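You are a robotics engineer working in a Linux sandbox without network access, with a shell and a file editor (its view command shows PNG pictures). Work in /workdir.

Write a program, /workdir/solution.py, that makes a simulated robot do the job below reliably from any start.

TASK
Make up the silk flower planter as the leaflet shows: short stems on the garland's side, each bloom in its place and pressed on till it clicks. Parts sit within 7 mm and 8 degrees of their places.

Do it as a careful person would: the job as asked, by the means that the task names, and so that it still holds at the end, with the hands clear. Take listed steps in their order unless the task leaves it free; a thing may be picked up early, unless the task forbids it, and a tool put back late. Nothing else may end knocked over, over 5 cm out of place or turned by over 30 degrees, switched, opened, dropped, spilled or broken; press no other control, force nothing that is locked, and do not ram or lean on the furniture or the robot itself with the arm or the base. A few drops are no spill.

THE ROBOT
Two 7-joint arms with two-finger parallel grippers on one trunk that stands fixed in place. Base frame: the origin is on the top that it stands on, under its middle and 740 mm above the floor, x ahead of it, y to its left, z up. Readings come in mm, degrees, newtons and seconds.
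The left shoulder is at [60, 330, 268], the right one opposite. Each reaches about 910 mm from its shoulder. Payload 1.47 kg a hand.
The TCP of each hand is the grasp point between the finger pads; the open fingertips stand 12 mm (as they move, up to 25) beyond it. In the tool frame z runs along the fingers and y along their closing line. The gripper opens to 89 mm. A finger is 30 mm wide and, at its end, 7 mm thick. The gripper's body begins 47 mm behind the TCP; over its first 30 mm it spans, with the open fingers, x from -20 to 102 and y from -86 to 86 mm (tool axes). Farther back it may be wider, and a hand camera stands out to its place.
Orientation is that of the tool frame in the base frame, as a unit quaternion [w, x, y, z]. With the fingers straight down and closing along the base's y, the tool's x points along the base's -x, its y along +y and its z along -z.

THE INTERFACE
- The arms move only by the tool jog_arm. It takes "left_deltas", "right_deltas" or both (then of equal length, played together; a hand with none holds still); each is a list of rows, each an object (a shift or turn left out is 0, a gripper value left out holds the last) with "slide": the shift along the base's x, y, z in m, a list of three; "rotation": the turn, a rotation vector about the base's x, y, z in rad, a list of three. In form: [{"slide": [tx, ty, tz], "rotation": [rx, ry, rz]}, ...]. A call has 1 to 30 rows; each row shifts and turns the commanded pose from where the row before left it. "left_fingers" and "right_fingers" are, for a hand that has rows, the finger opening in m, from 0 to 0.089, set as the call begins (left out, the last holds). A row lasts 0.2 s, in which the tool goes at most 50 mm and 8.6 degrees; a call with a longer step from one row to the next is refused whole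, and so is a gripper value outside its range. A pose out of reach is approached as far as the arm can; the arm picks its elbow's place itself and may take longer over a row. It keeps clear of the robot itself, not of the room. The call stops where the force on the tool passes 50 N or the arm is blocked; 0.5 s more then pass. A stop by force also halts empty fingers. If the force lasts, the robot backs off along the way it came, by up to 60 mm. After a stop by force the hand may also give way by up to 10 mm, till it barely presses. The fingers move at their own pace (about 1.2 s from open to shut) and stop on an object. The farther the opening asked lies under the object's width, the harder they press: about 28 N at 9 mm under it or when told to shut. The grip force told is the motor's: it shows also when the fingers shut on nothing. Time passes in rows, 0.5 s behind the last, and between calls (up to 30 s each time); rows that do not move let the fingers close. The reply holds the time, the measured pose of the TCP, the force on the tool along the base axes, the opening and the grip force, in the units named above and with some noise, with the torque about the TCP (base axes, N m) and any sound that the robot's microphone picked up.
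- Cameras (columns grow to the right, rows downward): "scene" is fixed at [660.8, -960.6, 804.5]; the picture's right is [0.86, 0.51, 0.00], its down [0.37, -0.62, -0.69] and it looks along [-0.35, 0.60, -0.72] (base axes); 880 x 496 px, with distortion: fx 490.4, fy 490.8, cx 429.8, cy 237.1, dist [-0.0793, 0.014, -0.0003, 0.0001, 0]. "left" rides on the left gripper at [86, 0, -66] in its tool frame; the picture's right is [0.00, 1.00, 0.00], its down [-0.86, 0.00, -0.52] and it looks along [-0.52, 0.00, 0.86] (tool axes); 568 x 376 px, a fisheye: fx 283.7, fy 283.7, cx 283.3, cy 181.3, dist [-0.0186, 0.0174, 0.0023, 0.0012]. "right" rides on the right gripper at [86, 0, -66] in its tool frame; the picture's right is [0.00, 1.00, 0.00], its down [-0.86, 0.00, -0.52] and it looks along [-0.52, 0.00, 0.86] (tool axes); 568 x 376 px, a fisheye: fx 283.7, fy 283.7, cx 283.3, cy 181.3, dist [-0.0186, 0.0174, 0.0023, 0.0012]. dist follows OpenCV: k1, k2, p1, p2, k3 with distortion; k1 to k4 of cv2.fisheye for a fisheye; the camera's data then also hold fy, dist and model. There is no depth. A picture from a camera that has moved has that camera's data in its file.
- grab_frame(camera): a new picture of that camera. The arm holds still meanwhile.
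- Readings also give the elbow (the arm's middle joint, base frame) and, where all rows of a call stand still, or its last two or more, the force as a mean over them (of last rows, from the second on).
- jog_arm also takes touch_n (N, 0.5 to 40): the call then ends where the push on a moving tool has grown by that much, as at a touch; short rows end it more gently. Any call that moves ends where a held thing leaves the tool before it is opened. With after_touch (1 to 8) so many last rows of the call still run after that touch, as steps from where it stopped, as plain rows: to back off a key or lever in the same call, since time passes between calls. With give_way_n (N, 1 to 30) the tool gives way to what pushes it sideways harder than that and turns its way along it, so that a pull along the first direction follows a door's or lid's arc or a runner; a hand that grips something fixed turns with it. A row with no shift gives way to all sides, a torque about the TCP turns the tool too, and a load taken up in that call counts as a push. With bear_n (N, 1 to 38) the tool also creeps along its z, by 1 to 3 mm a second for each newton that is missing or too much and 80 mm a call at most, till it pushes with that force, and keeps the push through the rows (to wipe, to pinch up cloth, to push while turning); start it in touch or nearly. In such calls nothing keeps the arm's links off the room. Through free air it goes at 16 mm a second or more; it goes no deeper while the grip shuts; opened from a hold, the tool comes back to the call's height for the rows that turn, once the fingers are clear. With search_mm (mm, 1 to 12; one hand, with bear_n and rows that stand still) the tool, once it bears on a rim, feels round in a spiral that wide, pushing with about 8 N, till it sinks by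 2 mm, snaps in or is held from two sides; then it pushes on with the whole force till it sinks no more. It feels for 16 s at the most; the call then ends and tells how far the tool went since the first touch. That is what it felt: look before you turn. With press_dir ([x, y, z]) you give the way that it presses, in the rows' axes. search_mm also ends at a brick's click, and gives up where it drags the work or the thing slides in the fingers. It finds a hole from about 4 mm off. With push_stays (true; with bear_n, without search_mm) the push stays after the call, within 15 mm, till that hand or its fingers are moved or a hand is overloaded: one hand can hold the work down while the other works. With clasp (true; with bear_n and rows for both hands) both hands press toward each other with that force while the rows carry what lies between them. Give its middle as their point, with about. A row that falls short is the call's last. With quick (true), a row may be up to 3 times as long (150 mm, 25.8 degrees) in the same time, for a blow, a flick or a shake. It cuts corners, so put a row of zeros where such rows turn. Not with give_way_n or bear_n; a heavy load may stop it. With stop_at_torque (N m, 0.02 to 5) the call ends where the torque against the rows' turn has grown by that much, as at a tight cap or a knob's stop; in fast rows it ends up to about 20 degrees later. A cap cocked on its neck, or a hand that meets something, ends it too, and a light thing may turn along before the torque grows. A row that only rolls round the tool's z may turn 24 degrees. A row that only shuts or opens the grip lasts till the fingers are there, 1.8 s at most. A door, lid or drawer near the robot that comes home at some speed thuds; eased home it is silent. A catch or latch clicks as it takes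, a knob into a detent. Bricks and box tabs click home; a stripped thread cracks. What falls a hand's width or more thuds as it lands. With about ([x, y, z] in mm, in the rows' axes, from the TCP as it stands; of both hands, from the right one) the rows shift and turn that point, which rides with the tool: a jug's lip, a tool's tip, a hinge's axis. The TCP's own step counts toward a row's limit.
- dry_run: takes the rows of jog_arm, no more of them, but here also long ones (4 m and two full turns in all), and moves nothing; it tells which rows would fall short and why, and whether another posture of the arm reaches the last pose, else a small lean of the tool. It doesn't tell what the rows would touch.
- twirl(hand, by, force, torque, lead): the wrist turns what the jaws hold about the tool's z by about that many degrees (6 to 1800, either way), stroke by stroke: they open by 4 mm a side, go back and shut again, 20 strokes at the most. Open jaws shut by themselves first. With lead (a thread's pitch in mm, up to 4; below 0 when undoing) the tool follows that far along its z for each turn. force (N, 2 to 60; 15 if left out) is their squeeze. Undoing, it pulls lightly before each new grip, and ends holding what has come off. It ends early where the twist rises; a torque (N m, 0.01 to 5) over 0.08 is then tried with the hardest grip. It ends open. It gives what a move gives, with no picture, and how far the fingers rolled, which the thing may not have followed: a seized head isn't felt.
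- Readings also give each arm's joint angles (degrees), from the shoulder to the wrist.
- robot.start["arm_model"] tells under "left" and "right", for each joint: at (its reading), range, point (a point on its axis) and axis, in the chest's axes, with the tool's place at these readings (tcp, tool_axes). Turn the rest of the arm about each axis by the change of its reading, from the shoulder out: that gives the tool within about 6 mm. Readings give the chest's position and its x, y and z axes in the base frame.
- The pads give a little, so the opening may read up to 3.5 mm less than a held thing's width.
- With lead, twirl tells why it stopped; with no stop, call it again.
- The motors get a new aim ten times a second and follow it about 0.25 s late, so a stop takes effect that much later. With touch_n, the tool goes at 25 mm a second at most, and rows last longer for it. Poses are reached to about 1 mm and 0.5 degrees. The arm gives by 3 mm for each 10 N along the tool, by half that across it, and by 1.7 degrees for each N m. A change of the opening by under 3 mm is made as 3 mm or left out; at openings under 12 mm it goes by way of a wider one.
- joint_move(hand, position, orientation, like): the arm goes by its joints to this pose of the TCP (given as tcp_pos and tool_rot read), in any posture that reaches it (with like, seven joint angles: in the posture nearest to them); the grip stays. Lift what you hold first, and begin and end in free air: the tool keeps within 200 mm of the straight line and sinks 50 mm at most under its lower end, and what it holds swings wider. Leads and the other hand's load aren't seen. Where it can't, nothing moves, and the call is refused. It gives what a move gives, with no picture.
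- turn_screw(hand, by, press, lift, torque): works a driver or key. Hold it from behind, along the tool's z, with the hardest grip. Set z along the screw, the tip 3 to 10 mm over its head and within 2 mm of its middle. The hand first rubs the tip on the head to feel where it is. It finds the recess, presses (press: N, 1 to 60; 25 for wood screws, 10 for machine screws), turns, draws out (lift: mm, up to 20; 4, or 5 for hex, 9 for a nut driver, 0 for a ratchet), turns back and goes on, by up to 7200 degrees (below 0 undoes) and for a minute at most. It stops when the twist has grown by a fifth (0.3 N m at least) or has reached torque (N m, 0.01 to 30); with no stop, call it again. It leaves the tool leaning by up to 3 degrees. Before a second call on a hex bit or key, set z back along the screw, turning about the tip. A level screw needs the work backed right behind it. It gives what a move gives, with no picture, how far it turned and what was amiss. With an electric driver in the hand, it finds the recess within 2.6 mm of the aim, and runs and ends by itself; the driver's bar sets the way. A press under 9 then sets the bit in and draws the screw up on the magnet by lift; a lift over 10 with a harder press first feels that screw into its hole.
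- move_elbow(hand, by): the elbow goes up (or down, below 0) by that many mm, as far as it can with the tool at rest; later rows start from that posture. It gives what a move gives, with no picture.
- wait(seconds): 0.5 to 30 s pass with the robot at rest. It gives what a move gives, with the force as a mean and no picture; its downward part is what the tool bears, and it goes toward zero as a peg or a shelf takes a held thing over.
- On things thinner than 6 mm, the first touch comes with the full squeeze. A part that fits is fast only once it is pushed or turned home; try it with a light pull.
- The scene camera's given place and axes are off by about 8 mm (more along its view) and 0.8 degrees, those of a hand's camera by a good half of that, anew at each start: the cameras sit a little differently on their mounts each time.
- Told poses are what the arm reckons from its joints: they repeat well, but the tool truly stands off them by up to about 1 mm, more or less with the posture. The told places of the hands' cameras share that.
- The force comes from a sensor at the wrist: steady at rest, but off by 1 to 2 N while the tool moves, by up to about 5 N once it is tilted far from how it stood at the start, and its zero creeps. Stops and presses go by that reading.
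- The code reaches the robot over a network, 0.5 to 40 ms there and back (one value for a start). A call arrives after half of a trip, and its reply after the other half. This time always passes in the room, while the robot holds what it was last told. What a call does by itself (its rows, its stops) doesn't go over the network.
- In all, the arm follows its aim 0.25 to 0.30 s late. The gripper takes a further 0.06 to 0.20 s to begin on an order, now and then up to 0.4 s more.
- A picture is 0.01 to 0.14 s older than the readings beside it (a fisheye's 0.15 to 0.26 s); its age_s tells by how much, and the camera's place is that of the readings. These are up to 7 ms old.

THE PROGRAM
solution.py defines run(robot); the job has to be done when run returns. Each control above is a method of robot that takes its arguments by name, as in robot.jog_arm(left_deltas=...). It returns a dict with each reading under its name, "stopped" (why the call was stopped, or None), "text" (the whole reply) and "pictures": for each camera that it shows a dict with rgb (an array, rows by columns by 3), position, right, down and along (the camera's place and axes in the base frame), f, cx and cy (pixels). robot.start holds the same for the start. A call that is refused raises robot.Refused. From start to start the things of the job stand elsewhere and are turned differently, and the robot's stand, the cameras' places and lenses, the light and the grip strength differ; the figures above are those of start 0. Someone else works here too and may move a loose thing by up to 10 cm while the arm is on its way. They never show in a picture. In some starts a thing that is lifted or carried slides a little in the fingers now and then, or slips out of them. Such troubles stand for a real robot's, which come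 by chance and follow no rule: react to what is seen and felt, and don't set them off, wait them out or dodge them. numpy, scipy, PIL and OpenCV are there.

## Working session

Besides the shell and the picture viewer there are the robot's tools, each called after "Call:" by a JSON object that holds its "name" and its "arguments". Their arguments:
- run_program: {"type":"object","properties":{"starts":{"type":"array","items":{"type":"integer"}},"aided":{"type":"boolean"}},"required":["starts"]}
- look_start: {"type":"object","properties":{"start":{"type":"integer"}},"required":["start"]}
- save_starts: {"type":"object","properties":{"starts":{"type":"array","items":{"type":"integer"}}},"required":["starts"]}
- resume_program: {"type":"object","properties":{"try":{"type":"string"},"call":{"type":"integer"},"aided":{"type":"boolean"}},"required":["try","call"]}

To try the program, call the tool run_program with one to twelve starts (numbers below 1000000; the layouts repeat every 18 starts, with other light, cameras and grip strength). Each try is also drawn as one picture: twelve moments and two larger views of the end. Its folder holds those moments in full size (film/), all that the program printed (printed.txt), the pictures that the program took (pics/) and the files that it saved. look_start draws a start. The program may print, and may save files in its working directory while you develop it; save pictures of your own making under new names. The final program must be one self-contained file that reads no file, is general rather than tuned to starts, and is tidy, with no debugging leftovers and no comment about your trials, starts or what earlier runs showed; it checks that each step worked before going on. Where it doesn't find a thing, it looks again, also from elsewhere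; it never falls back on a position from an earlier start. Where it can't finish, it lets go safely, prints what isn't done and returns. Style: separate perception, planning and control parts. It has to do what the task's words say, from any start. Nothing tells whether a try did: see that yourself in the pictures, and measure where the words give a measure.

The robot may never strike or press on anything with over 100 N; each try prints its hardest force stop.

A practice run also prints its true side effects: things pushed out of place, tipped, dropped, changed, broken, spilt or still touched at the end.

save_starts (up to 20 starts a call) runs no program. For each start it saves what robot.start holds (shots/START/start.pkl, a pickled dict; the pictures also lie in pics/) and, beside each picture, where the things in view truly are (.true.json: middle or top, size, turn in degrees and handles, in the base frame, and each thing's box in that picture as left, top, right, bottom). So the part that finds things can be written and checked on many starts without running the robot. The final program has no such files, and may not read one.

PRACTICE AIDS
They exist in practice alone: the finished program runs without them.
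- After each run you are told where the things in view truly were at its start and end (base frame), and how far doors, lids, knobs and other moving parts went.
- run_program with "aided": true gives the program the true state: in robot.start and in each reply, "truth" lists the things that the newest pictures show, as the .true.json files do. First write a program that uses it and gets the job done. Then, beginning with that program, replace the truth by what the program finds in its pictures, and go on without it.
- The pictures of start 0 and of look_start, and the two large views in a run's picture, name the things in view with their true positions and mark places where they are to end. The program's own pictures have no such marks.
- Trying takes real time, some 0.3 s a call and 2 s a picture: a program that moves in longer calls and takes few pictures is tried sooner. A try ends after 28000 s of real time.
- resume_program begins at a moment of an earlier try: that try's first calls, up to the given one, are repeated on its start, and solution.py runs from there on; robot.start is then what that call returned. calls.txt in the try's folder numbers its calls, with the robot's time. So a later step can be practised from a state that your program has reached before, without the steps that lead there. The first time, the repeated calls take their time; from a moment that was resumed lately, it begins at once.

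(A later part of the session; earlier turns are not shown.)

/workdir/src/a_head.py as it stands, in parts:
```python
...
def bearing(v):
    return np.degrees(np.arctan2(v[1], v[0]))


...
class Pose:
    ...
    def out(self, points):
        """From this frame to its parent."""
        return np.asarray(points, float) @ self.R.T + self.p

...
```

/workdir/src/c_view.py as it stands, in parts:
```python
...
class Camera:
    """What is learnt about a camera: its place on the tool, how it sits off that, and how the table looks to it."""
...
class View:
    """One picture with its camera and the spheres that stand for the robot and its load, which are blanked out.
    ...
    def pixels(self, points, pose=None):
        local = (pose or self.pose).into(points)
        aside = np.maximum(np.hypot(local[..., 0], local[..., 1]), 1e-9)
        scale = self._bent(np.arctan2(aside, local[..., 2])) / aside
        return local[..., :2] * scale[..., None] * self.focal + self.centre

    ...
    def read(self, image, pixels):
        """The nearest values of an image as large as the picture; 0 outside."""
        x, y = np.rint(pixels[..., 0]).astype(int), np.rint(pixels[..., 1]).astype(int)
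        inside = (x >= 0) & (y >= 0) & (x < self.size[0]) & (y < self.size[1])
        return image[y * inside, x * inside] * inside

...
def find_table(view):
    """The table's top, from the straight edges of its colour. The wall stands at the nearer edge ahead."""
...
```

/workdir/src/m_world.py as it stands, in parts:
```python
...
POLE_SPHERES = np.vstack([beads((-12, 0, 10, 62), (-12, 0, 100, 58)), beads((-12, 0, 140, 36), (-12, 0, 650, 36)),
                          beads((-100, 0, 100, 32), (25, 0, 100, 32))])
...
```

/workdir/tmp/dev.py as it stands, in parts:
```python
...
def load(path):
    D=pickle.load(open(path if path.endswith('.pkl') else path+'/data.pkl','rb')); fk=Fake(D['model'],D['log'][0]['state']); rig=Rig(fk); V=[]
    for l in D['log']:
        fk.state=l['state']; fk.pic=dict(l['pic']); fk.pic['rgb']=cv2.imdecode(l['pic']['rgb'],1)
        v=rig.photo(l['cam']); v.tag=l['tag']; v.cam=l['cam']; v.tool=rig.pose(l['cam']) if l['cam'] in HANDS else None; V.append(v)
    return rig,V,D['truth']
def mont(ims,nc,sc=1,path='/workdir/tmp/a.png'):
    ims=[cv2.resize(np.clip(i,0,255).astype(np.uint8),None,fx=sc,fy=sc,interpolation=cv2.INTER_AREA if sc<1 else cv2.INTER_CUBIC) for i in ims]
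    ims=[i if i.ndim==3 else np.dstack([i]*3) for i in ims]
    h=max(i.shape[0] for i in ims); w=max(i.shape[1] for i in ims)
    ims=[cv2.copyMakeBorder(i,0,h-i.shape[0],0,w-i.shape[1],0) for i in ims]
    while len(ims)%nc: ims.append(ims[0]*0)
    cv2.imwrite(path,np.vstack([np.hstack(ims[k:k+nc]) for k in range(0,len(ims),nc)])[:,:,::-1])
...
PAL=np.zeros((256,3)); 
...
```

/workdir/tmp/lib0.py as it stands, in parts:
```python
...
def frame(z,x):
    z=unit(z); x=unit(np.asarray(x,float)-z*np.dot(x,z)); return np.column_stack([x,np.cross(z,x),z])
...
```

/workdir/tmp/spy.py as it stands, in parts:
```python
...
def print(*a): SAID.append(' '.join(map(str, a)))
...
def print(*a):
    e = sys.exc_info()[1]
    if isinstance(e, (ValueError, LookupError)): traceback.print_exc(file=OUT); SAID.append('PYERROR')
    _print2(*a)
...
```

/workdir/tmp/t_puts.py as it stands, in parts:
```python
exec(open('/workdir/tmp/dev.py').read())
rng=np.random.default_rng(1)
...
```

View /workdir/runs/048_start126/film.png

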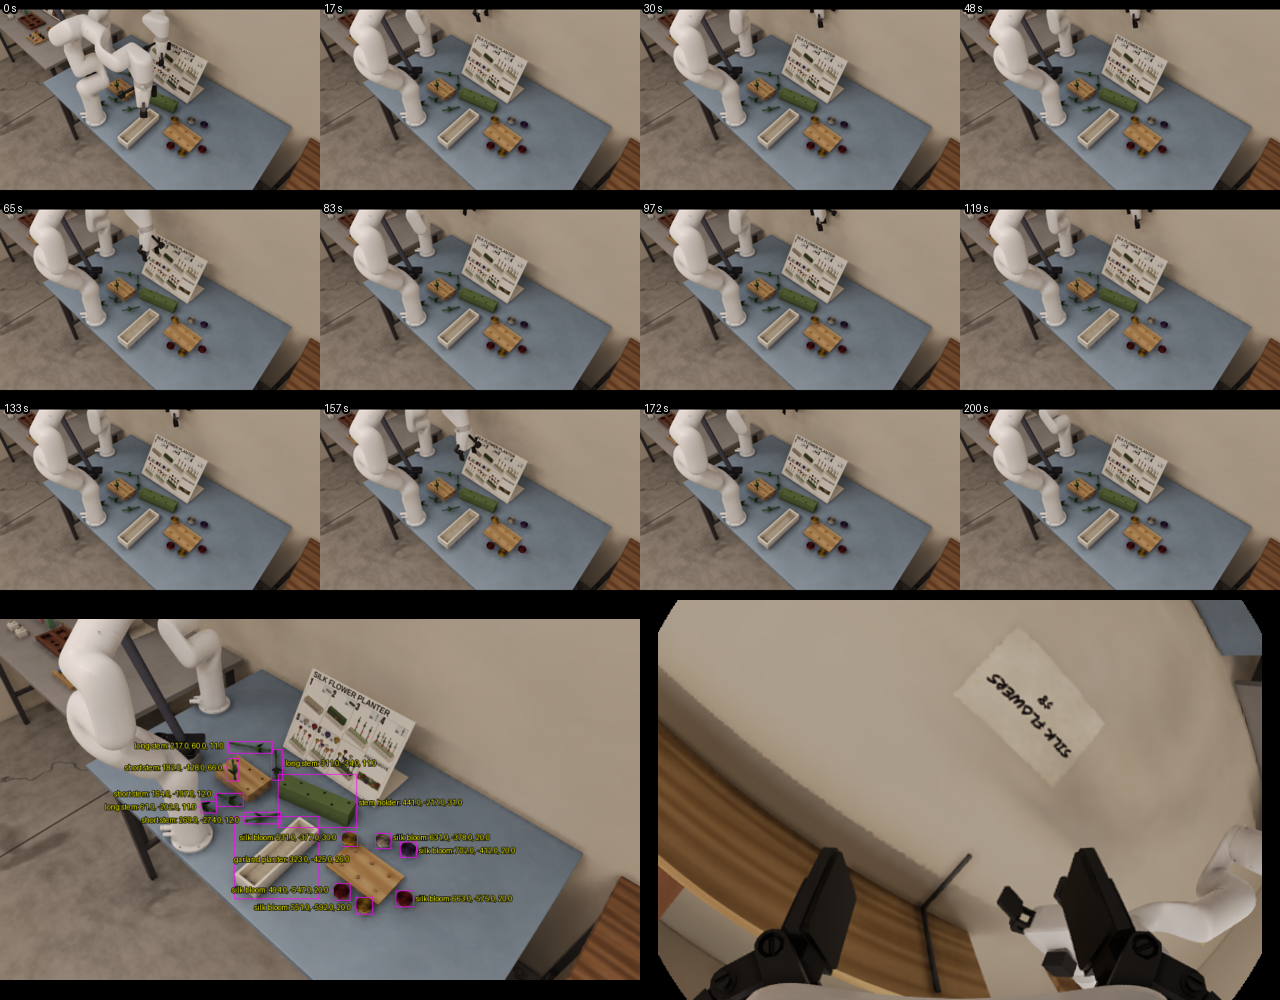

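```bash
cd /workdir; cut -c1-200 runs/048_start126/printed.txt | head -5; head -60 runs/048_start126/calls.txt | cut -c1-160; ls runs/048_start126/pics | sort -n | head -30 | tr '\n' ' '; ls runs/048_start126/film
```

```text
Trouble: the left arm was stopped on its way: stopped (left hand): the force on the tool passed its limit at 68 N (the readings are from after the stop); the commanded pose is now the measured one.
Trouble: the left arm was stopped on its way: stopped (left hand): the force on the tool passed its limit at 50 N (the readings are from after the stop); the commanded pose is now the measured one.
Trouble: the left arm was stopped on its way: stopped (left hand): the force on the tool passed its limit at 67 N (the readings are from after the stop); the commanded pose is now the measured one.
Trouble: the left arm was stopped on its way: stopped (left hand): the force on the tool passed its limit at 50 N (the readings are from after the stop); the commanded pose is now the measured one.
Trouble: the left arm was stopped on its way: stopped (left hand): the force on the tool passed its limit at 50 N (the readings are from after the stop); the commanded pose is now the measured one.
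1 1.0 s wait
2 1.1 s grab_frame
3 2.8 s joint_move
4 4.7 s joint_move
5 6.6 s joint_move
6 7.3 s jog_arm
7 8.3 s wait
8 8.4 s grab_frame
9 9.8 s joint_move
10 10.9 s wait
11 10.9 s grab_frame
12 13.6 s joint_move
13 14.6 s wait
14 14.6 s grab_frame
15 15.8 s joint_move
16 16.8 s wait
17 16.9 s grab_frame
18 18.2 s jog_arm
19 19.2 s wait
20 19.2 s grab_frame
21 21.1 s joint_move
22 22.7 s joint_move
23 23.7 s wait
24 23.8 s grab_frame
25 25.4 s joint_move
26 26.4 s wait
27 26.4 s grab_frame
28 27.9 s joint_move
29 28.9 s joint_move
30 29.9 s wait
31 29.9 s grab_frame
32 30.8 s jog_arm
33 31.9 s wait
34 31.9 s grab_frame
35 34.3 s joint_move
36 35.4 s wait
37 35.4 s grab_frame
38 37.2 s joint_move
39 38.2 s wait
40 38.2 s grab_frame
41 39.2 s jog_arm
42 40.2 s wait
43 40.2 s grab_frame
44 42.0 s joint_move
45 43.0 s wait
46 43.0 s grab_frame
47 44.6 s joint_move
48 45.6 s wait
49 45.6 s grab_frame
50 47.4 s joint_move
51 48.4 s wait
52 48.5 s grab_frame
53 50.2 s jog_arm
54 51.2 s wait
55 51.2 s grab_frame
56 53.4 s joint_move
57 54.5 s wait
58 54.5 s grab_frame
59 57.0 s joint_move
60 58.5 s joint_move
000_left.json 000_left.png 000_right.json 000_right.png 000_scene.json 000_scene.png 002_scene.json 002_scene.png 009_left.json 009_left.png 012_left.json 012_left.png 016_left.json 016_left.png 019_scene.json 019_scene.png 022_left.json 022_left.png 027_left.json 027_left.png 030_left.json 030_left.png 035_scene.json 035_scene.png 038_left.json 038_left.png 042_left.json 042_left.png 045_scene.json 045_scene.png 00_0s.png
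01_17s.png
02_30s.png
03_48s.png
04_65s.png
05_83s.png
06_97s.png
07_119s.png
08_133s.png
09_157s.png
10_172s.png
11_200s.png
```

```bash
cd /workdir && sed -n '/^class Table/,/^def find_crate/p' src/e_find.py | head -150; cat runs/048_start126/pics/002_scene.json; cat src/o_look.py
```

```text
{"position": [367.1, -1205.1, 1138.2], "right": [0.9995, -0.0316, 0.0], "down": [-0.0233, -0.7391, -0.6732], "along": [0.0213, 0.6729, -0.7394], "f": 646.1, "cx": 429.8, "cy": 237.1, "fy": 646.6, "dist": [-0.0793, 0.014, -0.0003, 0.0001, 0], "model": "radial", "age_s": 0.094}HAND_EYE = Pose((86, 0, -66), axes_from((-0.517, 0, 0.856), (0, 1, 0)))


def looking(target, distance, slant, yaw, aim=(0.0, 0.0)):
    """The tool pose whose camera looks at the target toward this yaw, slanted from straight down.

    The target then shows so many degrees to the right of the picture's middle, and so many away from the fingers."""
    along = heading(yaw) * np.sin(np.radians(slant)) - UP * np.cos(np.radians(slant))
    sight = Pose(target - distance * along, axes_from(along, heading(yaw + 90)))
    return sight * Pose(R=turn((1, 0, 0), aim[1]) @ turn((0, 1, 0), aim[0])).inverse() * HAND_EYE.inverse()


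def viewpoints(target, distance, slant, yaw, side, taken, room, line):
    """Tool poses for a close picture from one side (-1, 0 or 1) of a yaw, and what each costs.

    They keep away from lines of sight through bulky things in the room, and from the views already taken:
    round the line, if the target runs along one."""
    poses, costs, across = [], [], np.eye(3) - np.outer(line, line)
    swings = (0, -15, 15, -35, 35, -60, 60, -100, 100, 180)
    for swing, steeper, farther in itertools.product(swings, (0, 14, -12, 30), (0, 45, 100)):
        pose = looking(target, distance + farther, slant - steeper, yaw + 32 * side + swing, (-12 * side, 9))
        eye = (pose * HAND_EYE).p
        apart = min((angle_between(*([eye, view.pose.p] - target) @ across) for view in taken), default=90)
        if slant - steeper >= 0 and apart > 14:
            poses.append(pose)
            costs.append(0.7 * abs(swing) + abs(steeper) + 0.35 * farther + 4 * max(28 - apart, 0))
    ways = unit([(pose * HAND_EYE).p - target for pose in poses])
    sights = target + ways[:, None] * np.arange(38, distance, 12)[:, None]
    bulky = [solid for solid in room
             if not isinstance(solid, Turned) or solid.outline[:, 1].max() > 10 and not isinstance(solid, Foliage)]
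    return poses, costs + 7 * np.clip(12 - clearance(bulky, sights, 0.0).min(1), 0, 12)


def best_posture(space, here, poses, costs):
    """The easiest free posture for one of the poses, as (index, joints); None if there is none."""
    gaps = space.tool_gap(np.array([pose.p for pose in poses]), np.array([pose.R for pose in poses]))
    free = [k for k in np.argsort(costs, kind="stable") if gaps[k] > TRAVEL_GAP]
    for first in range(0, len(free), 24):
        batch = np.array(free[first:first + 24])
        index, q, slack = postures(space, [poses[k] for k in batch], max(8, 96 // len(batch)), here)
        if len(q):
            best = np.argmin(costs[batch[index]] + strain(q) + 0.3 * effort(q, here) - np.minimum(slack, 15))
            return batch[index[best]], q[best]
    return None


def parking(space, here, work):
    """A posture close by in which the arm is drawn back from the work, a solid.

    The upper arm leans back by 45 degrees at most; beyond that the controller may swing the arm round."""
    roll = np.clip(here[6], -150, 150)
    q = RANDOM.uniform([here[0] - 130, -45, 0, 50, 0, 25, roll], [here[0] + 130, 10, 0, 130, 0, 100, roll], (400, 7))
    q = q[space.slack(q, TRAVEL_GAP) > 15]
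    R, t = space.arm.links(q)
    p, tool_R = space.arm.tool_poses(R, t)
    centres = np.concatenate([space.arm.link_centres(R, t), carried(space.tool_spheres[::12], tool_R, p)], 1)
    intrusion = np.maximum(150 - work.distance(centres), 0).mean(1)
    ranked = q[np.argsort(intrusion + 0.15 * effort(q, here) + 0.3 * strain(q))]
    if not len(ranked):
        raise Trouble(f"the {space.arm.hand} arm finds no place to wait")
    direct = (goal for goal in ranked[:60] if space.slack(np.linspace(here, goal, 40)[8:], TRAVEL_GAP).min() > 0)
    return next(direct, ranked[0])


def spots_to_survey(view, table, shoulders):
    """The spots within the arms' reach at which the fixed camera does not show bare table."""
    spots = table.points(35.0).reshape(-1, 3)
    reach = cdist(spots, level(shoulders)).min(1)
    spots = spots[(reach < 800) & (reach > 70) & (spots[:, 0] > -40) & (table.wall().distance(spots) > 70)]
    bare = cv2.erode((view.classes == TABLE).astype(np.uint8), np.ones((21, 21)))
    return spots[view.read(bare, view.pixels(spots)) == 0]


class Coverage:
    """Which spots have been seen steeply from how many places, and where a camera would add most."""

    def __init__(self, spots, height):
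        self.spots, self.eyes, self.counts, self.wanted = spots, [], np.zeros(len(spots)), 4
        corner = level(RANDOM.uniform(0, 130, 3))
        eyes = corner + np.unique(np.round(level(spots - corner) / 130), axis=0) * 130 + height * UP
        self.poses = [looking(eye, 0, 18, yaw) for eye in eyes for yaw in range(0, 360, 45)]

    def _seen(self, view, eye):
        return view.read(~view.hidden, view.pixels(self.spots, eye)) & (angle_between(eye.p - self.spots, UP) < 50)

    def add(self, view):
        self.counts += self._seen(view, view.pose)
        self.eyes.append(view.pose.p)

    def viewpoints(self, sample):
        """The tool poses for pictures worth taking, and their costs; the sample is any picture of that hand."""
        lack = np.maximum(self.wanted - self.counts, 0)
        eyes = [pose * HAND_EYE for pose in self.poses]
        gains = np.array([(cdist([eye.p], self.eyes).min() > 120) * lack[self._seen(sample, eye)].sum()
                          for eye in eyes])
        useful = np.flatnonzero(gains > 18)
        return [self.poses[k] for k in useful], -200 * gains[useful] / max(gains.max(), 1)
```

View /workdir/runs/048_start126/pics/002_scene.png

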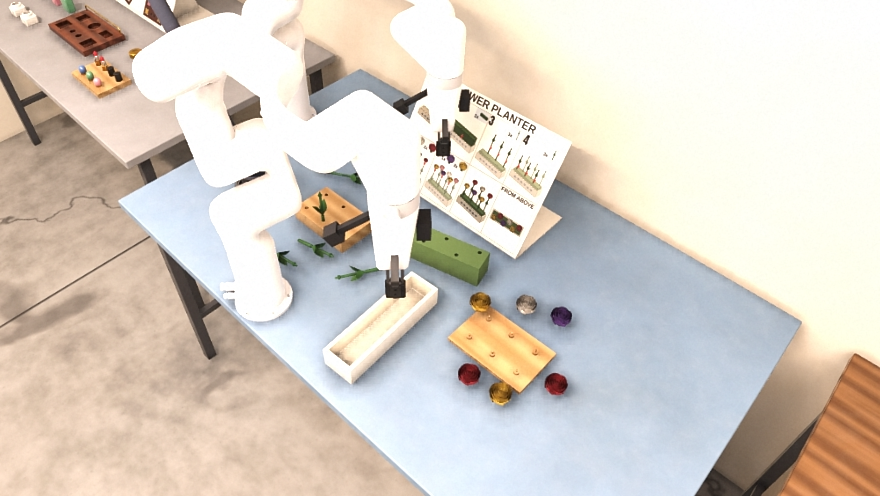

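```bash
cd /workdir && cat src/c_view.py
```

```text
# ======================================================================================
# Perception
# ======================================================================================

class Camera:
    """What is learnt about a camera: its place on the tool, how it sits off that, and how the table looks to it."""
    DOUBT = np.array([4, 4, 8, 0.5, 0.5, 0.5])

    def __init__(self):
        self.mount = None
        self.correction = np.zeros(6)
        self.table_tints = []
        self.views = weakref.WeakSet()

    @property
    def plausible(self):
        return np.all(np.abs(self.correction) < 3.5 * self.DOUBT)

    def correct(self, correction):
        self.correction = correction
        for view in self.views:
            view.renew()


def tints(rgb):
    """Lightness, blueness and greenness on a logarithmic scale."""
    r, g, b = np.moveaxis(np.log(rgb + 6), -1, 0)
    return np.stack([g, b - r, g - (r + b) / 2], -1)


def table_tint(tint):
    """The tint of the table: the commonest one among the bluest pixels."""
    lit = tint[tint[:, 0] > np.percentile(tint[:, 0], 90) - 1.0]
    usual = np.median(lit[lit[:, 1] > np.percentile(lit[:, 1], 92) - 0.1], 0)
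    for _ in range(3):
        usual = np.median(lit[np.abs(lit[:, 1] - usual[1]) < 0.09], 0)
    return usual


def colour_classes(tint, near_robot):
    """The class of each pixel, from its tint less the table's."""
    light, blue, green = np.moveaxis(tint, -1, 0)
    rules = [((green > 0.15) & (green > -0.85 * blue), GREEN), ((green > 0.15) & (green > -0.42 * blue), OLIVE),
             ((green < -0.18) & (blue < green), RED), (green < -0.18, PURPLE),
             ((blue < -0.75) & (green > 0.33 + 0.17 * np.maximum(blue, -1.3)), YELLOW),
             (light < np.where(near_robot, -1.1, -1.8), 0),
             (blue < -0.57 + 0.35 * np.clip(light, -0.3, 0.35), WOOD), (blue < -0.15, WHITE)]
    return np.select(*zip(*rules), TABLE).astype(np.uint8)


def with_stems(classes, ground_classes, contrast):
    """Stems blur into their ground: thin lines count as green if they are olive, or darker and greener than it."""
    broad = cv2.morphologyEx((classes == OLIVE).astype(np.uint8), cv2.MORPH_OPEN, np.ones((7, 7)))
    olive = (classes == OLIVE) & (cv2.dilate(broad, np.ones((3, 3))) == 0)
    dark = (contrast[..., 0] < -0.25) & (contrast[..., 2] > 0.06) & (ground_classes & BACKGROUND > 0)
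    return np.where(olive | dark & (classes & (BACKGROUND | YELLOW) > 0), GREEN, classes).astype(np.uint8)


class View:
    """One picture with its camera and the spheres that stand for the robot and its load, which are blanked out.

    A hand's picture also has the pose of its tool and the spheres of its gripper."""

    def __init__(self, picture, camera, robot_spheres, tool=None, gripper=None):
        self.rgb = np.asarray(picture["rgb"], np.float32)
        self.size = np.array(self.rgb.shape[1::-1])
        self.focal = np.array([picture["f"], picture.get("fy", picture["f"])])
        self.centre = np.array([picture["cx"], picture["cy"]])
        self.lens = np.array([*picture.get("dist", ()), 0, 0, 0, 0, 0], float)
        self.fisheye = picture.get("model") == "fisheye"
        axes = np.column_stack([picture["right"], picture["down"], picture["along"]])
        self.told = Pose(picture["position"], Rotation.from_matrix(axes).as_matrix())
        if tool is not None:
            camera.mount = tool.into(self.told.p) if camera.mount is None else camera.mount
            self.told = Pose(tool.out(camera.mount), self.told.R)
        self.camera, self.robot_spheres, self.tool, self.gripper = camera, robot_spheres, tool, gripper
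        smooth = cv2.GaussianBlur(self.rgb, (0, 0), 0.7)
        self.tint, self.ground_tint = tints(smooth), tints(cv2.morphologyEx(smooth, cv2.MORPH_CLOSE, np.ones((9, 9))))
        camera.views.add(self)
        self.renew()

    def renew(self):
        """Take in what is now known about the camera."""
        self.pose = self.told.nudged(self.camera.correction)
        self.hidden = self.covered(self.robot_spheres) | (self.rgb.max(-1) < 3)
        if len(self.camera.table_tints) < 7:
            self.camera.table_tints.append(table_tint(self.tint[~self.hidden][::9]))
        usual = np.percentile(self.camera.table_tints, 60, axis=0)
        near_robot = cv2.dilate(self.hidden.astype(np.uint8), np.ones((41, 41))) > 0
        classes = [colour_classes(tint - usual.astype(np.float32), near_robot)
                   for tint in (self.tint, self.ground_tint)]
        self.classes = with_stems(*classes, self.tint - self.ground_tint) * ~self.hidden

    def bare(self):
        """The same picture for what is at the fingers, where nothing but the gripper can be in the way."""
        view = copy.copy(self)
        view.robot_spheres = self.gripper
        view.renew()
        return view

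    def _bent(self, angle):
        """The distance from the picture's middle, in focal lengths, of rays at this angle to the camera's axis."""
        k = self.lens
        if self.fisheye:
            return angle * np.polyval([k[3], k[2], k[1], k[0], 1], np.minimum(angle, 1.4) ** 2)
        slope = np.tan(np.minimum(angle, 1.3))
        return slope * np.polyval([k[4], k[1], k[0], 1], np.minimum(slope, 1.5) ** 2)

    def pixels(self, points, pose=None):
        local = (pose or self.pose).into(points)
        aside = np.maximum(np.hypot(local[..., 0], local[..., 1]), 1e-9)
        scale = self._bent(np.arctan2(aside, local[..., 2])) / aside
        return local[..., :2] * scale[..., None] * self.focal + self.centre

    def on_level(self, pixels, height, pose=None):
        """Where the rays of these pixels meet a level plane."""
        pose = pose or self.pose
        flat = (np.asarray(pixels, float) - self.centre) / self.focal
        angles = np.linspace(0, 1.3, 400)
        angle = np.interp(norm(flat), self._bent(angles), angles)[..., None]
        rays = np.concatenate([unit(flat) * np.sin(angle), np.cos(angle)], -1) @ pose.R.T
        return pose.p + rays * ((height - pose.p[2]) / np.minimum(rays[..., 2], -1e-3))[..., None]

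    def read(self, image, pixels):
        """The nearest values of an image as large as the picture; 0 outside."""
        x, y = np.rint(pixels[..., 0]).astype(int), np.rint(pixels[..., 1]).astype(int)
        inside = (x >= 0) & (y >= 0) & (x < self.size[0]) & (y < self.size[1])
        return image[y * inside, x * inside] * inside

    def colours(self, pixels):
        """Colours between the pixels, for a table of places."""
        return cv2.remap(self.rgb, pixels.astype(np.float32), None, cv2.INTER_LINEAR)

    def covered(self, spheres):
        """The pixels that these spheres hide."""
        offsets, radii = spheres[:, :3] - self.pose.p, spheres[:, 3]
        distances = norm(offsets)
        ahead = (distances > radii + 12) & (offsets @ self.pose.R[:, 2] > 0.1 * distances)
        offsets, radii = offsets[ahead], radii[ahead] / np.sqrt(1 - (radii / distances)[ahead] ** 2)
        across = unit(np.cross(offsets, self.pose.R[:, 0]))
        sides = np.stack([across, np.cross(unit(offsets), across)], 1) * radii[:, None, None]
        rims = self.pixels(self.pose.p + offsets[:, None] + heading(np.arange(0, 360, 30.0))[:, :2] @ sides)
        mask = np.zeros(self.rgb.shape[:2], np.uint8)
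        for rim in np.rint(np.clip(rims, -3000, 3000)).astype(np.int32):
            cv2.fillConvexPoly(mask, rim, 1)
        return mask > 0

    def behind(self, points, walls):
        """Which points lie behind one of the boxes."""
        reach = 1 - 1.5 / norm(points - self.pose.p)
        return np.any([wall.crossed(self.pose.p, points) < reach for wall in walls] + [reach > 1], 0)


@dataclass
class Table:
    """The frame has its x along the wall and its y toward it. The top spans low to high; the wall is at high y."""
    frame: Pose
    low: np.ndarray
    high: np.ndarray

    def holds(self, points, margin=0.0):
        local = self.frame.into(points)[..., :2]
        return np.all((local > self.low + margin) & (local < self.high - margin), -1)

    def wall(self, doubt=45.0):
        return Box(self.frame, (-2000, self.high[1] - doubt, -300), (2000, 2000, 1500))

    def points(self, step, heights=(0.0,)):
        return self.frame.out(grid(*(np.arange(low, high, step) for low, high in zip(self.low, self.high)), heights))


def find_table(view):
    """The table's top, from the straight edges of its colour. The wall stands at the nearer edge ahead."""
    blue = cv2.morphologyEx((view.classes == TABLE).astype(np.uint8), cv2.MORPH_OPEN, np.ones((7, 7)))
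    patches = [c[:, 0] for c in cv2.findContours(blue, cv2.RETR_EXTERNAL, cv2.CHAIN_APPROX_NONE)[0]
               if cv2.contourArea(c) > 1500]
    if not patches:
        raise Trouble("the table is not in the picture")
    pixels = np.vstack(patches)
    points = view.on_level(pixels, 0.0)
    true_edge = np.all((pixels > 3) & (pixels < view.size - 4), 1)
    yaws = np.arange(0, 360, 0.5)
    reach = points @ heading(yaws).T
    extent = np.percentile(reach, 98, axis=0)
    support = (np.abs(reach[true_edge] - extent) < 10).sum(0)
    sides = np.argmax(support.reshape(4, -1).sum(0)) + np.arange(4) * len(yaws) // 4
    wall = min((k for k in sides if heading(yaws[k])[0] > 0.3), key=lambda k: extent[k])
    frame = upright((0, 0, 0), yaws[wall] - 90)
    low, high = np.percentile(frame.into(points)[:, :2], [1, 99], axis=0)
    return Table(frame, low, np.array([high[0], extent[wall]]))
```

```bash
cd /workdir && cat > tmp/t_table.py <<'E'
exec(open('/workdir/tmp/dev.py').read())
import json
from PIL import Image
def scene_view(f):
    pic=json.load(open(f.replace('.png','.json'))); pic['rgb']=np.asarray(Image.open(f).convert('RGB'))
    return View(pic,Camera(),np.vstack([POLE_SPHERES]))
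if len(sys.argv)>1:
    ims=[]
    for f in sys.argv[1:]:
        v=scene_view(f); t=find_table(v); print(f,'tint',v.camera.table_tints[0],'yaw',bearing(t.frame.R[:,1]),t.low,t.high)
        c=t.frame.out(np.array([[*t.low,0],[t.high[0],t.low[1],0],[*t.high,0],[t.low[0],t.high[1],0],[*t.low,0]]))
        P=np.vstack([np.linspace(a,b,200) for a,b in zip(c,c[1:])]); im=v.rgb.copy(); cl=PAL[v.classes].copy()
        for x,y in v.pixels(P).round().astype(int):
            for i in (im,cl): cv2.circle(i,(int(x),int(y)),1,(255,0,255),-1)
        ims+=[im,cl]
    mont(ims,2,0.8)
E
python tmp/t_table.py runs/048_start126/pics/002_scene.png runs/048_start126/pics/019_scene.png runs/047_start108/pics/002_scene.png
```

```text
runs/048_start126/pics/002_scene.png tint [ 5.36  0.11 -0.  ] yaw -45.0 [-2122.38  -885.27] [ 296.69 1166.74]
runs/048_start126/pics/019_scene.png tint [ 5.36  0.11 -0.  ] yaw -44.50000000000002 [-2128.1  -1197.53] [ 298.04 1169.47]
runs/047_start108/pics/002_scene.png tint [4.77 0.15 0.01] yaw 45.50000000000001 [-239.37 -272.59] [1159.47  569.55]
```

View /workdir/tmp/a.png

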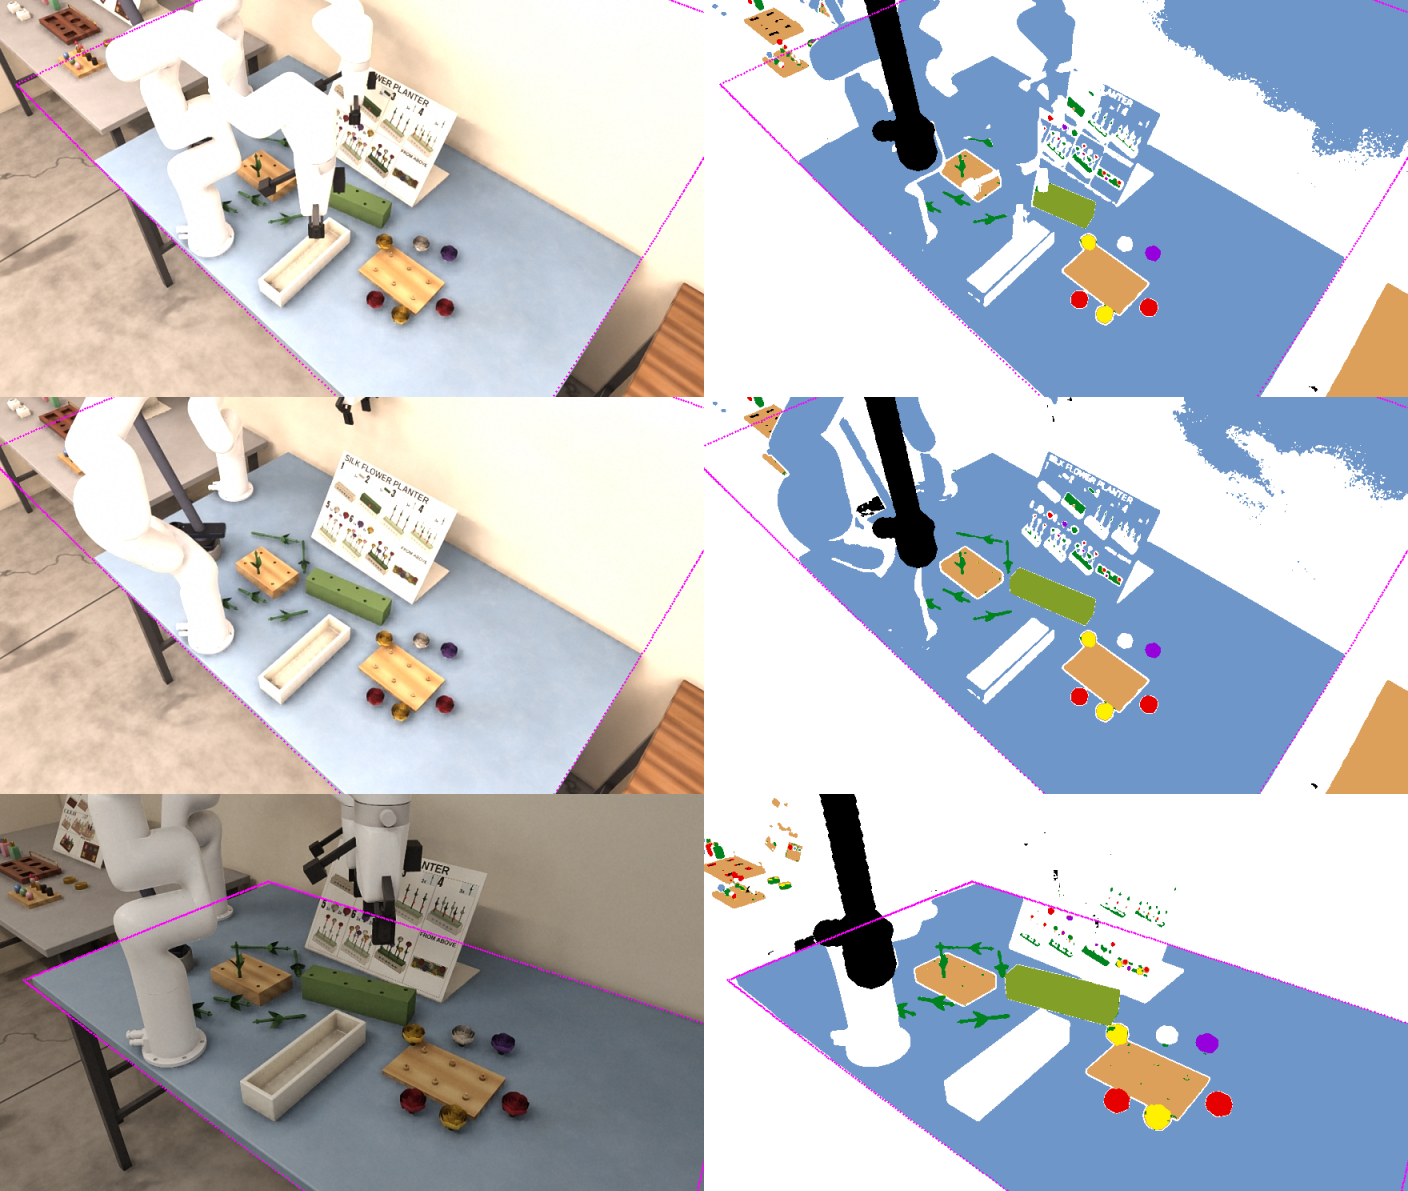

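View /workdir/runs/048_start125/film.png

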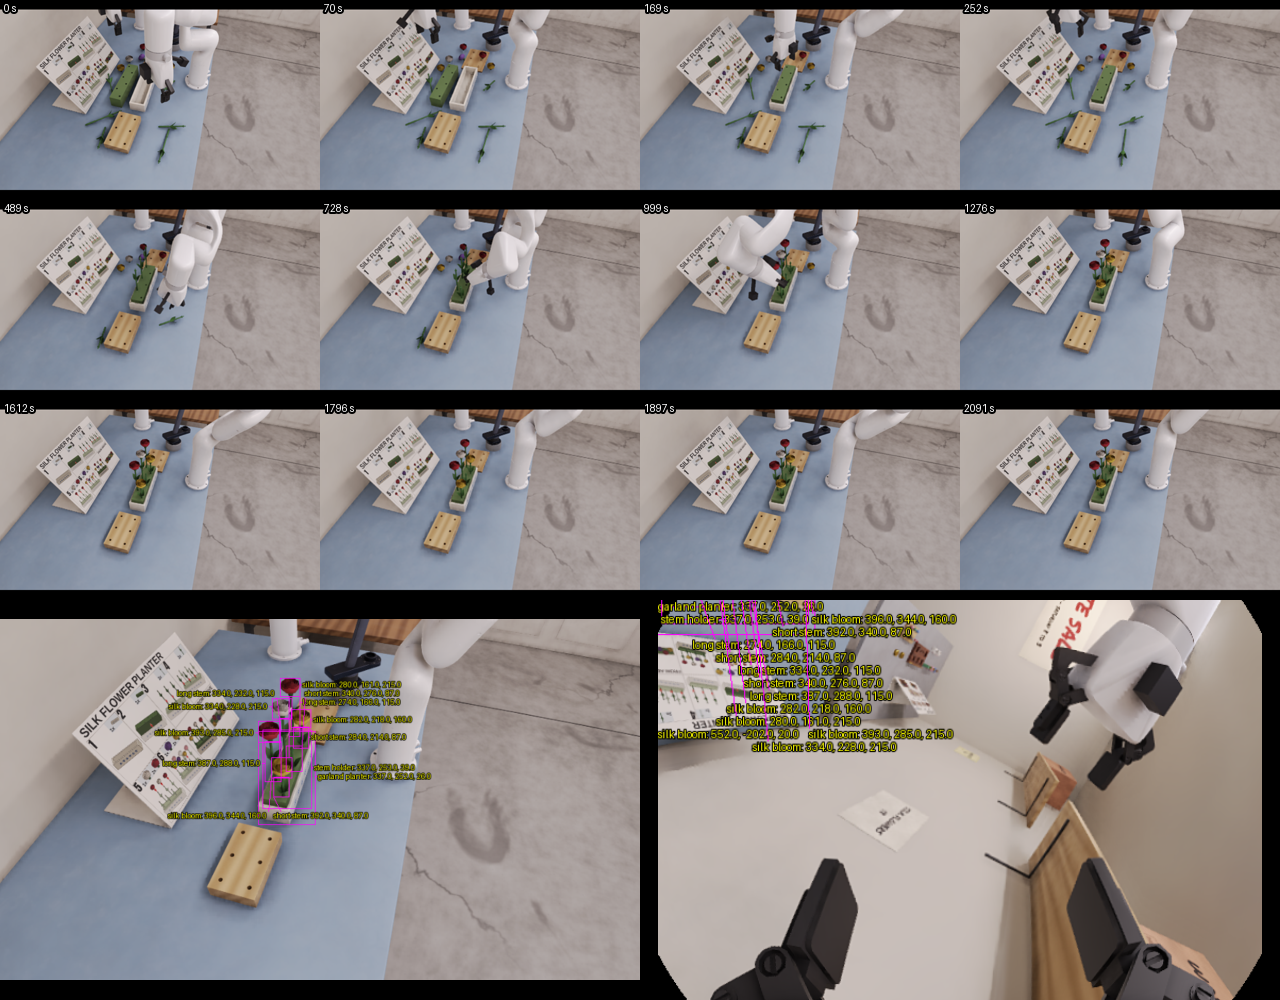

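View /workdir/runs/048_start131/film.png

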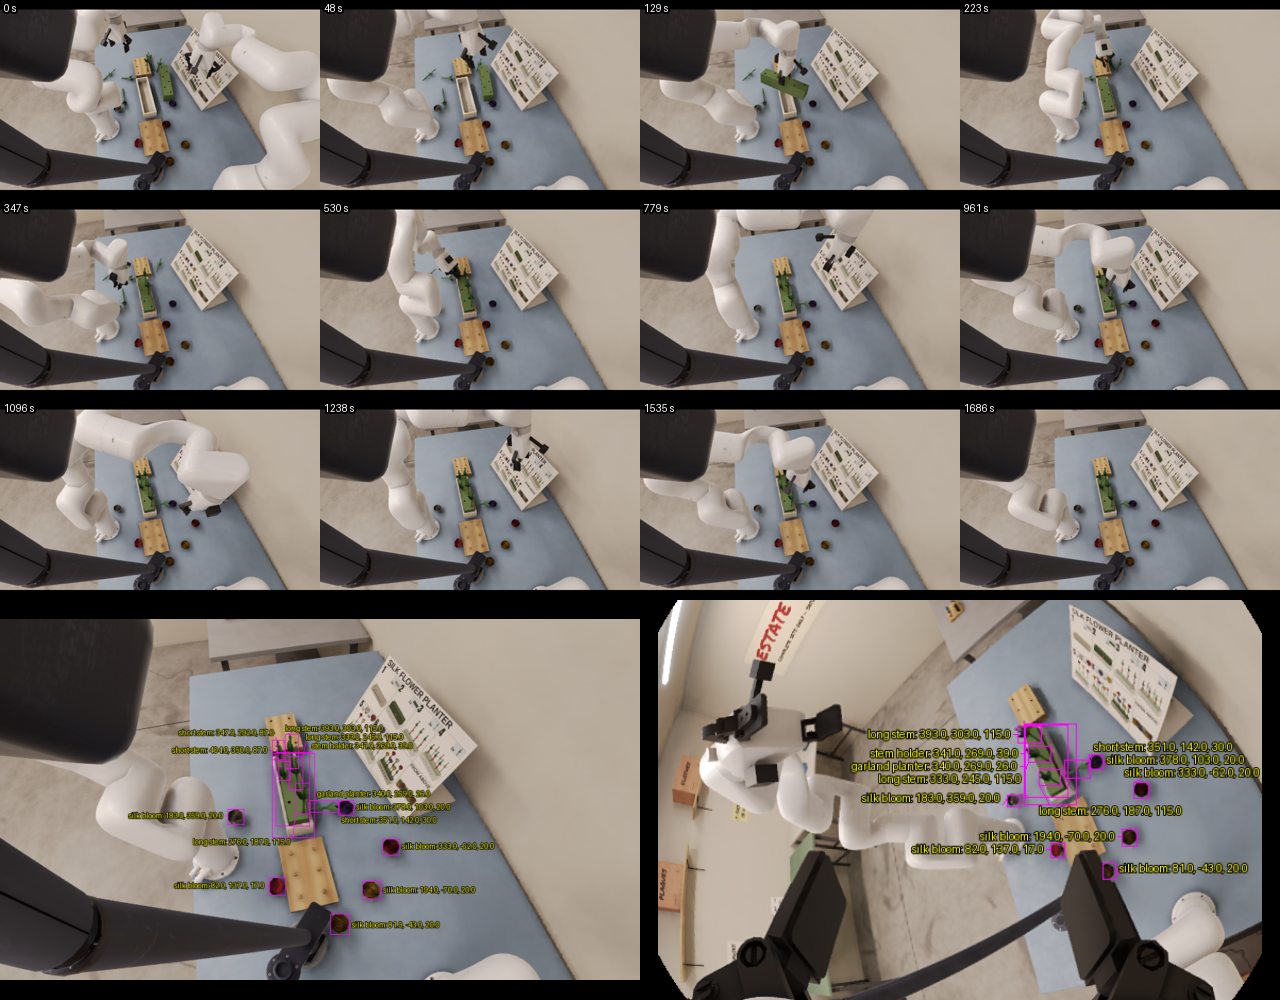

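```bash
cd /workdir && ls shots | sort -n | tr '\n' ' '; echo; ls shots/$(ls shots | head -1) shots/$(ls shots | head -1)/pics; ls runs/*/pics/00[02]_scene.png | wc -l; df -h /workdir | tail -1
```

```text
0 1 2 3 4 5 6 7 8 9 10 11 12 13 14 15 16 17 18 19 20 21 22 23 24 25 26 27 28 29 30 31 32 33 34 35 
shots/0:
pics
start.pkl

shots/0/pics:
000_left.json
000_left.png
000_left.true.json
000_right.json
000_right.png
000_right.true.json
000_scene.json
000_scene.png
000_scene.true.json
49
/dev/vda        252G  3.9G   78G   5% /
```

```bash
cd /workdir && cat > tmp/seq.py <<'E'
# usage: seq.py RUN from to [scale] [ncols] : montage of hand pictures by picture number
import cv2,glob,numpy as np,re,sys
run,a,b=sys.argv[1],int(sys.argv[2]),int(sys.argv[3]); sc=float(sys.argv[4]) if len(sys.argv)>4 else 0.55; nc=int(sys.argv[5]) if len(sys.argv)>5 else 5
num=lambda f:int(re.search(r'/(\d+)_\w+\.png',f).group(1))
fs=sorted([f for f in glob.glob(f'/workdir/runs/{run}/pics/*.png') if a<=num(f)<=b and 'scene' not in f],key=num); ims=[]
for f in fs[:30]:
    i=cv2.imread(f); i=np.clip(i*min(2,235/np.percentile(i,98)),0,255).astype(np.uint8); i=cv2.resize(i,None,fx=sc,fy=sc,interpolation=cv2.INTER_AREA if sc<1 else cv2.INTER_CUBIC); cv2.putText(i,f.split('/')[-1][:-4],(5,15),0,0.5,(0,255,255),1); ims.append(i)
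while len(ims)%nc: ims.append(ims[0]*0)
cv2.imwrite('/workdir/tmp/a.png',np.vstack([np.hstack(ims[k:k+nc]) for k in range(0,len(ims),nc)]))
E
ls runs/048_start131/pics | grep scene.png | sort -n | tr '\n' ' '; echo; ls runs/048_start125/pics | grep scene.png | sort -n | tr '\n' ' '; echo; python tmp/seq.py 048_start131 395 490
```

```text
000_scene.png 002_scene.png 285_scene.png 460_scene.png 500_scene.png 570_scene.png 618_scene.png 657_scene.png 698_scene.png 737_scene.png 777_scene.png 813_scene.png 849_scene.png 896_scene.png 946_scene.png 993_scene.png 
000_scene.png 002_scene.png 161_scene.png 434_scene.png 763_scene.png 852_scene.png 893_scene.png 958_scene.png 1000_scene.png 1039_scene.png 1080_scene.png 1117_scene.png 1174_scene.png 1233_scene.png 1299_scene.png 1386_scene.png 
```

View /workdir/tmp/a.png

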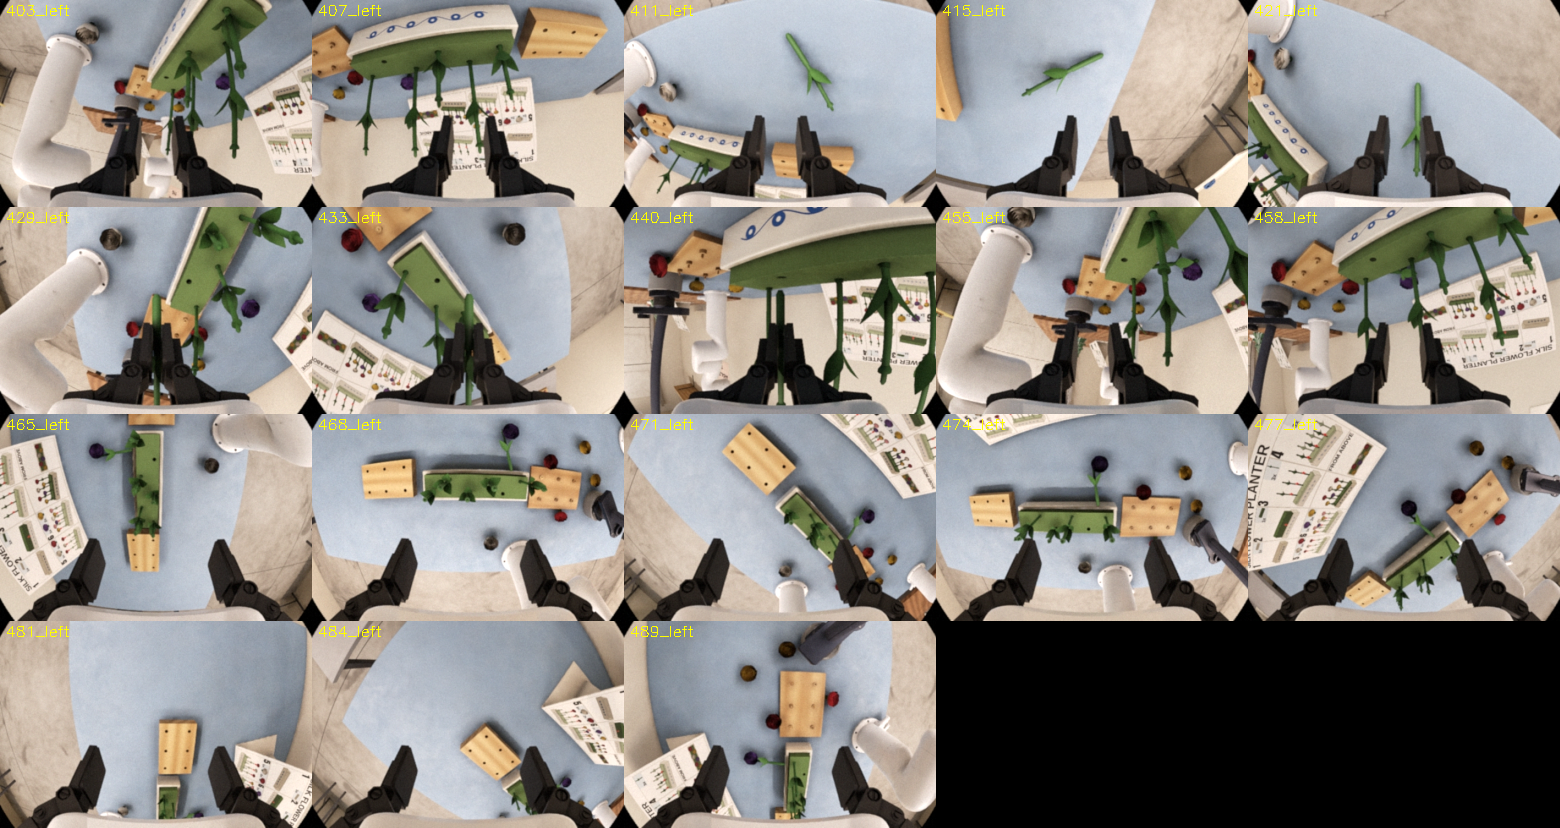

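Call:
{"name": "save_starts", "arguments": {"starts": [125,126,131]}}

```text
shots/125: start.pkl, pics/000_scene.true.json, pics/000_right.true.json, pics/000_left.true.json
shots/126: start.pkl, pics/000_scene.true.json, pics/000_right.true.json, pics/000_left.true.json
shots/131: start.pkl, pics/000_scene.true.json, pics/000_right.true.json, pics/000_left.true.json
```

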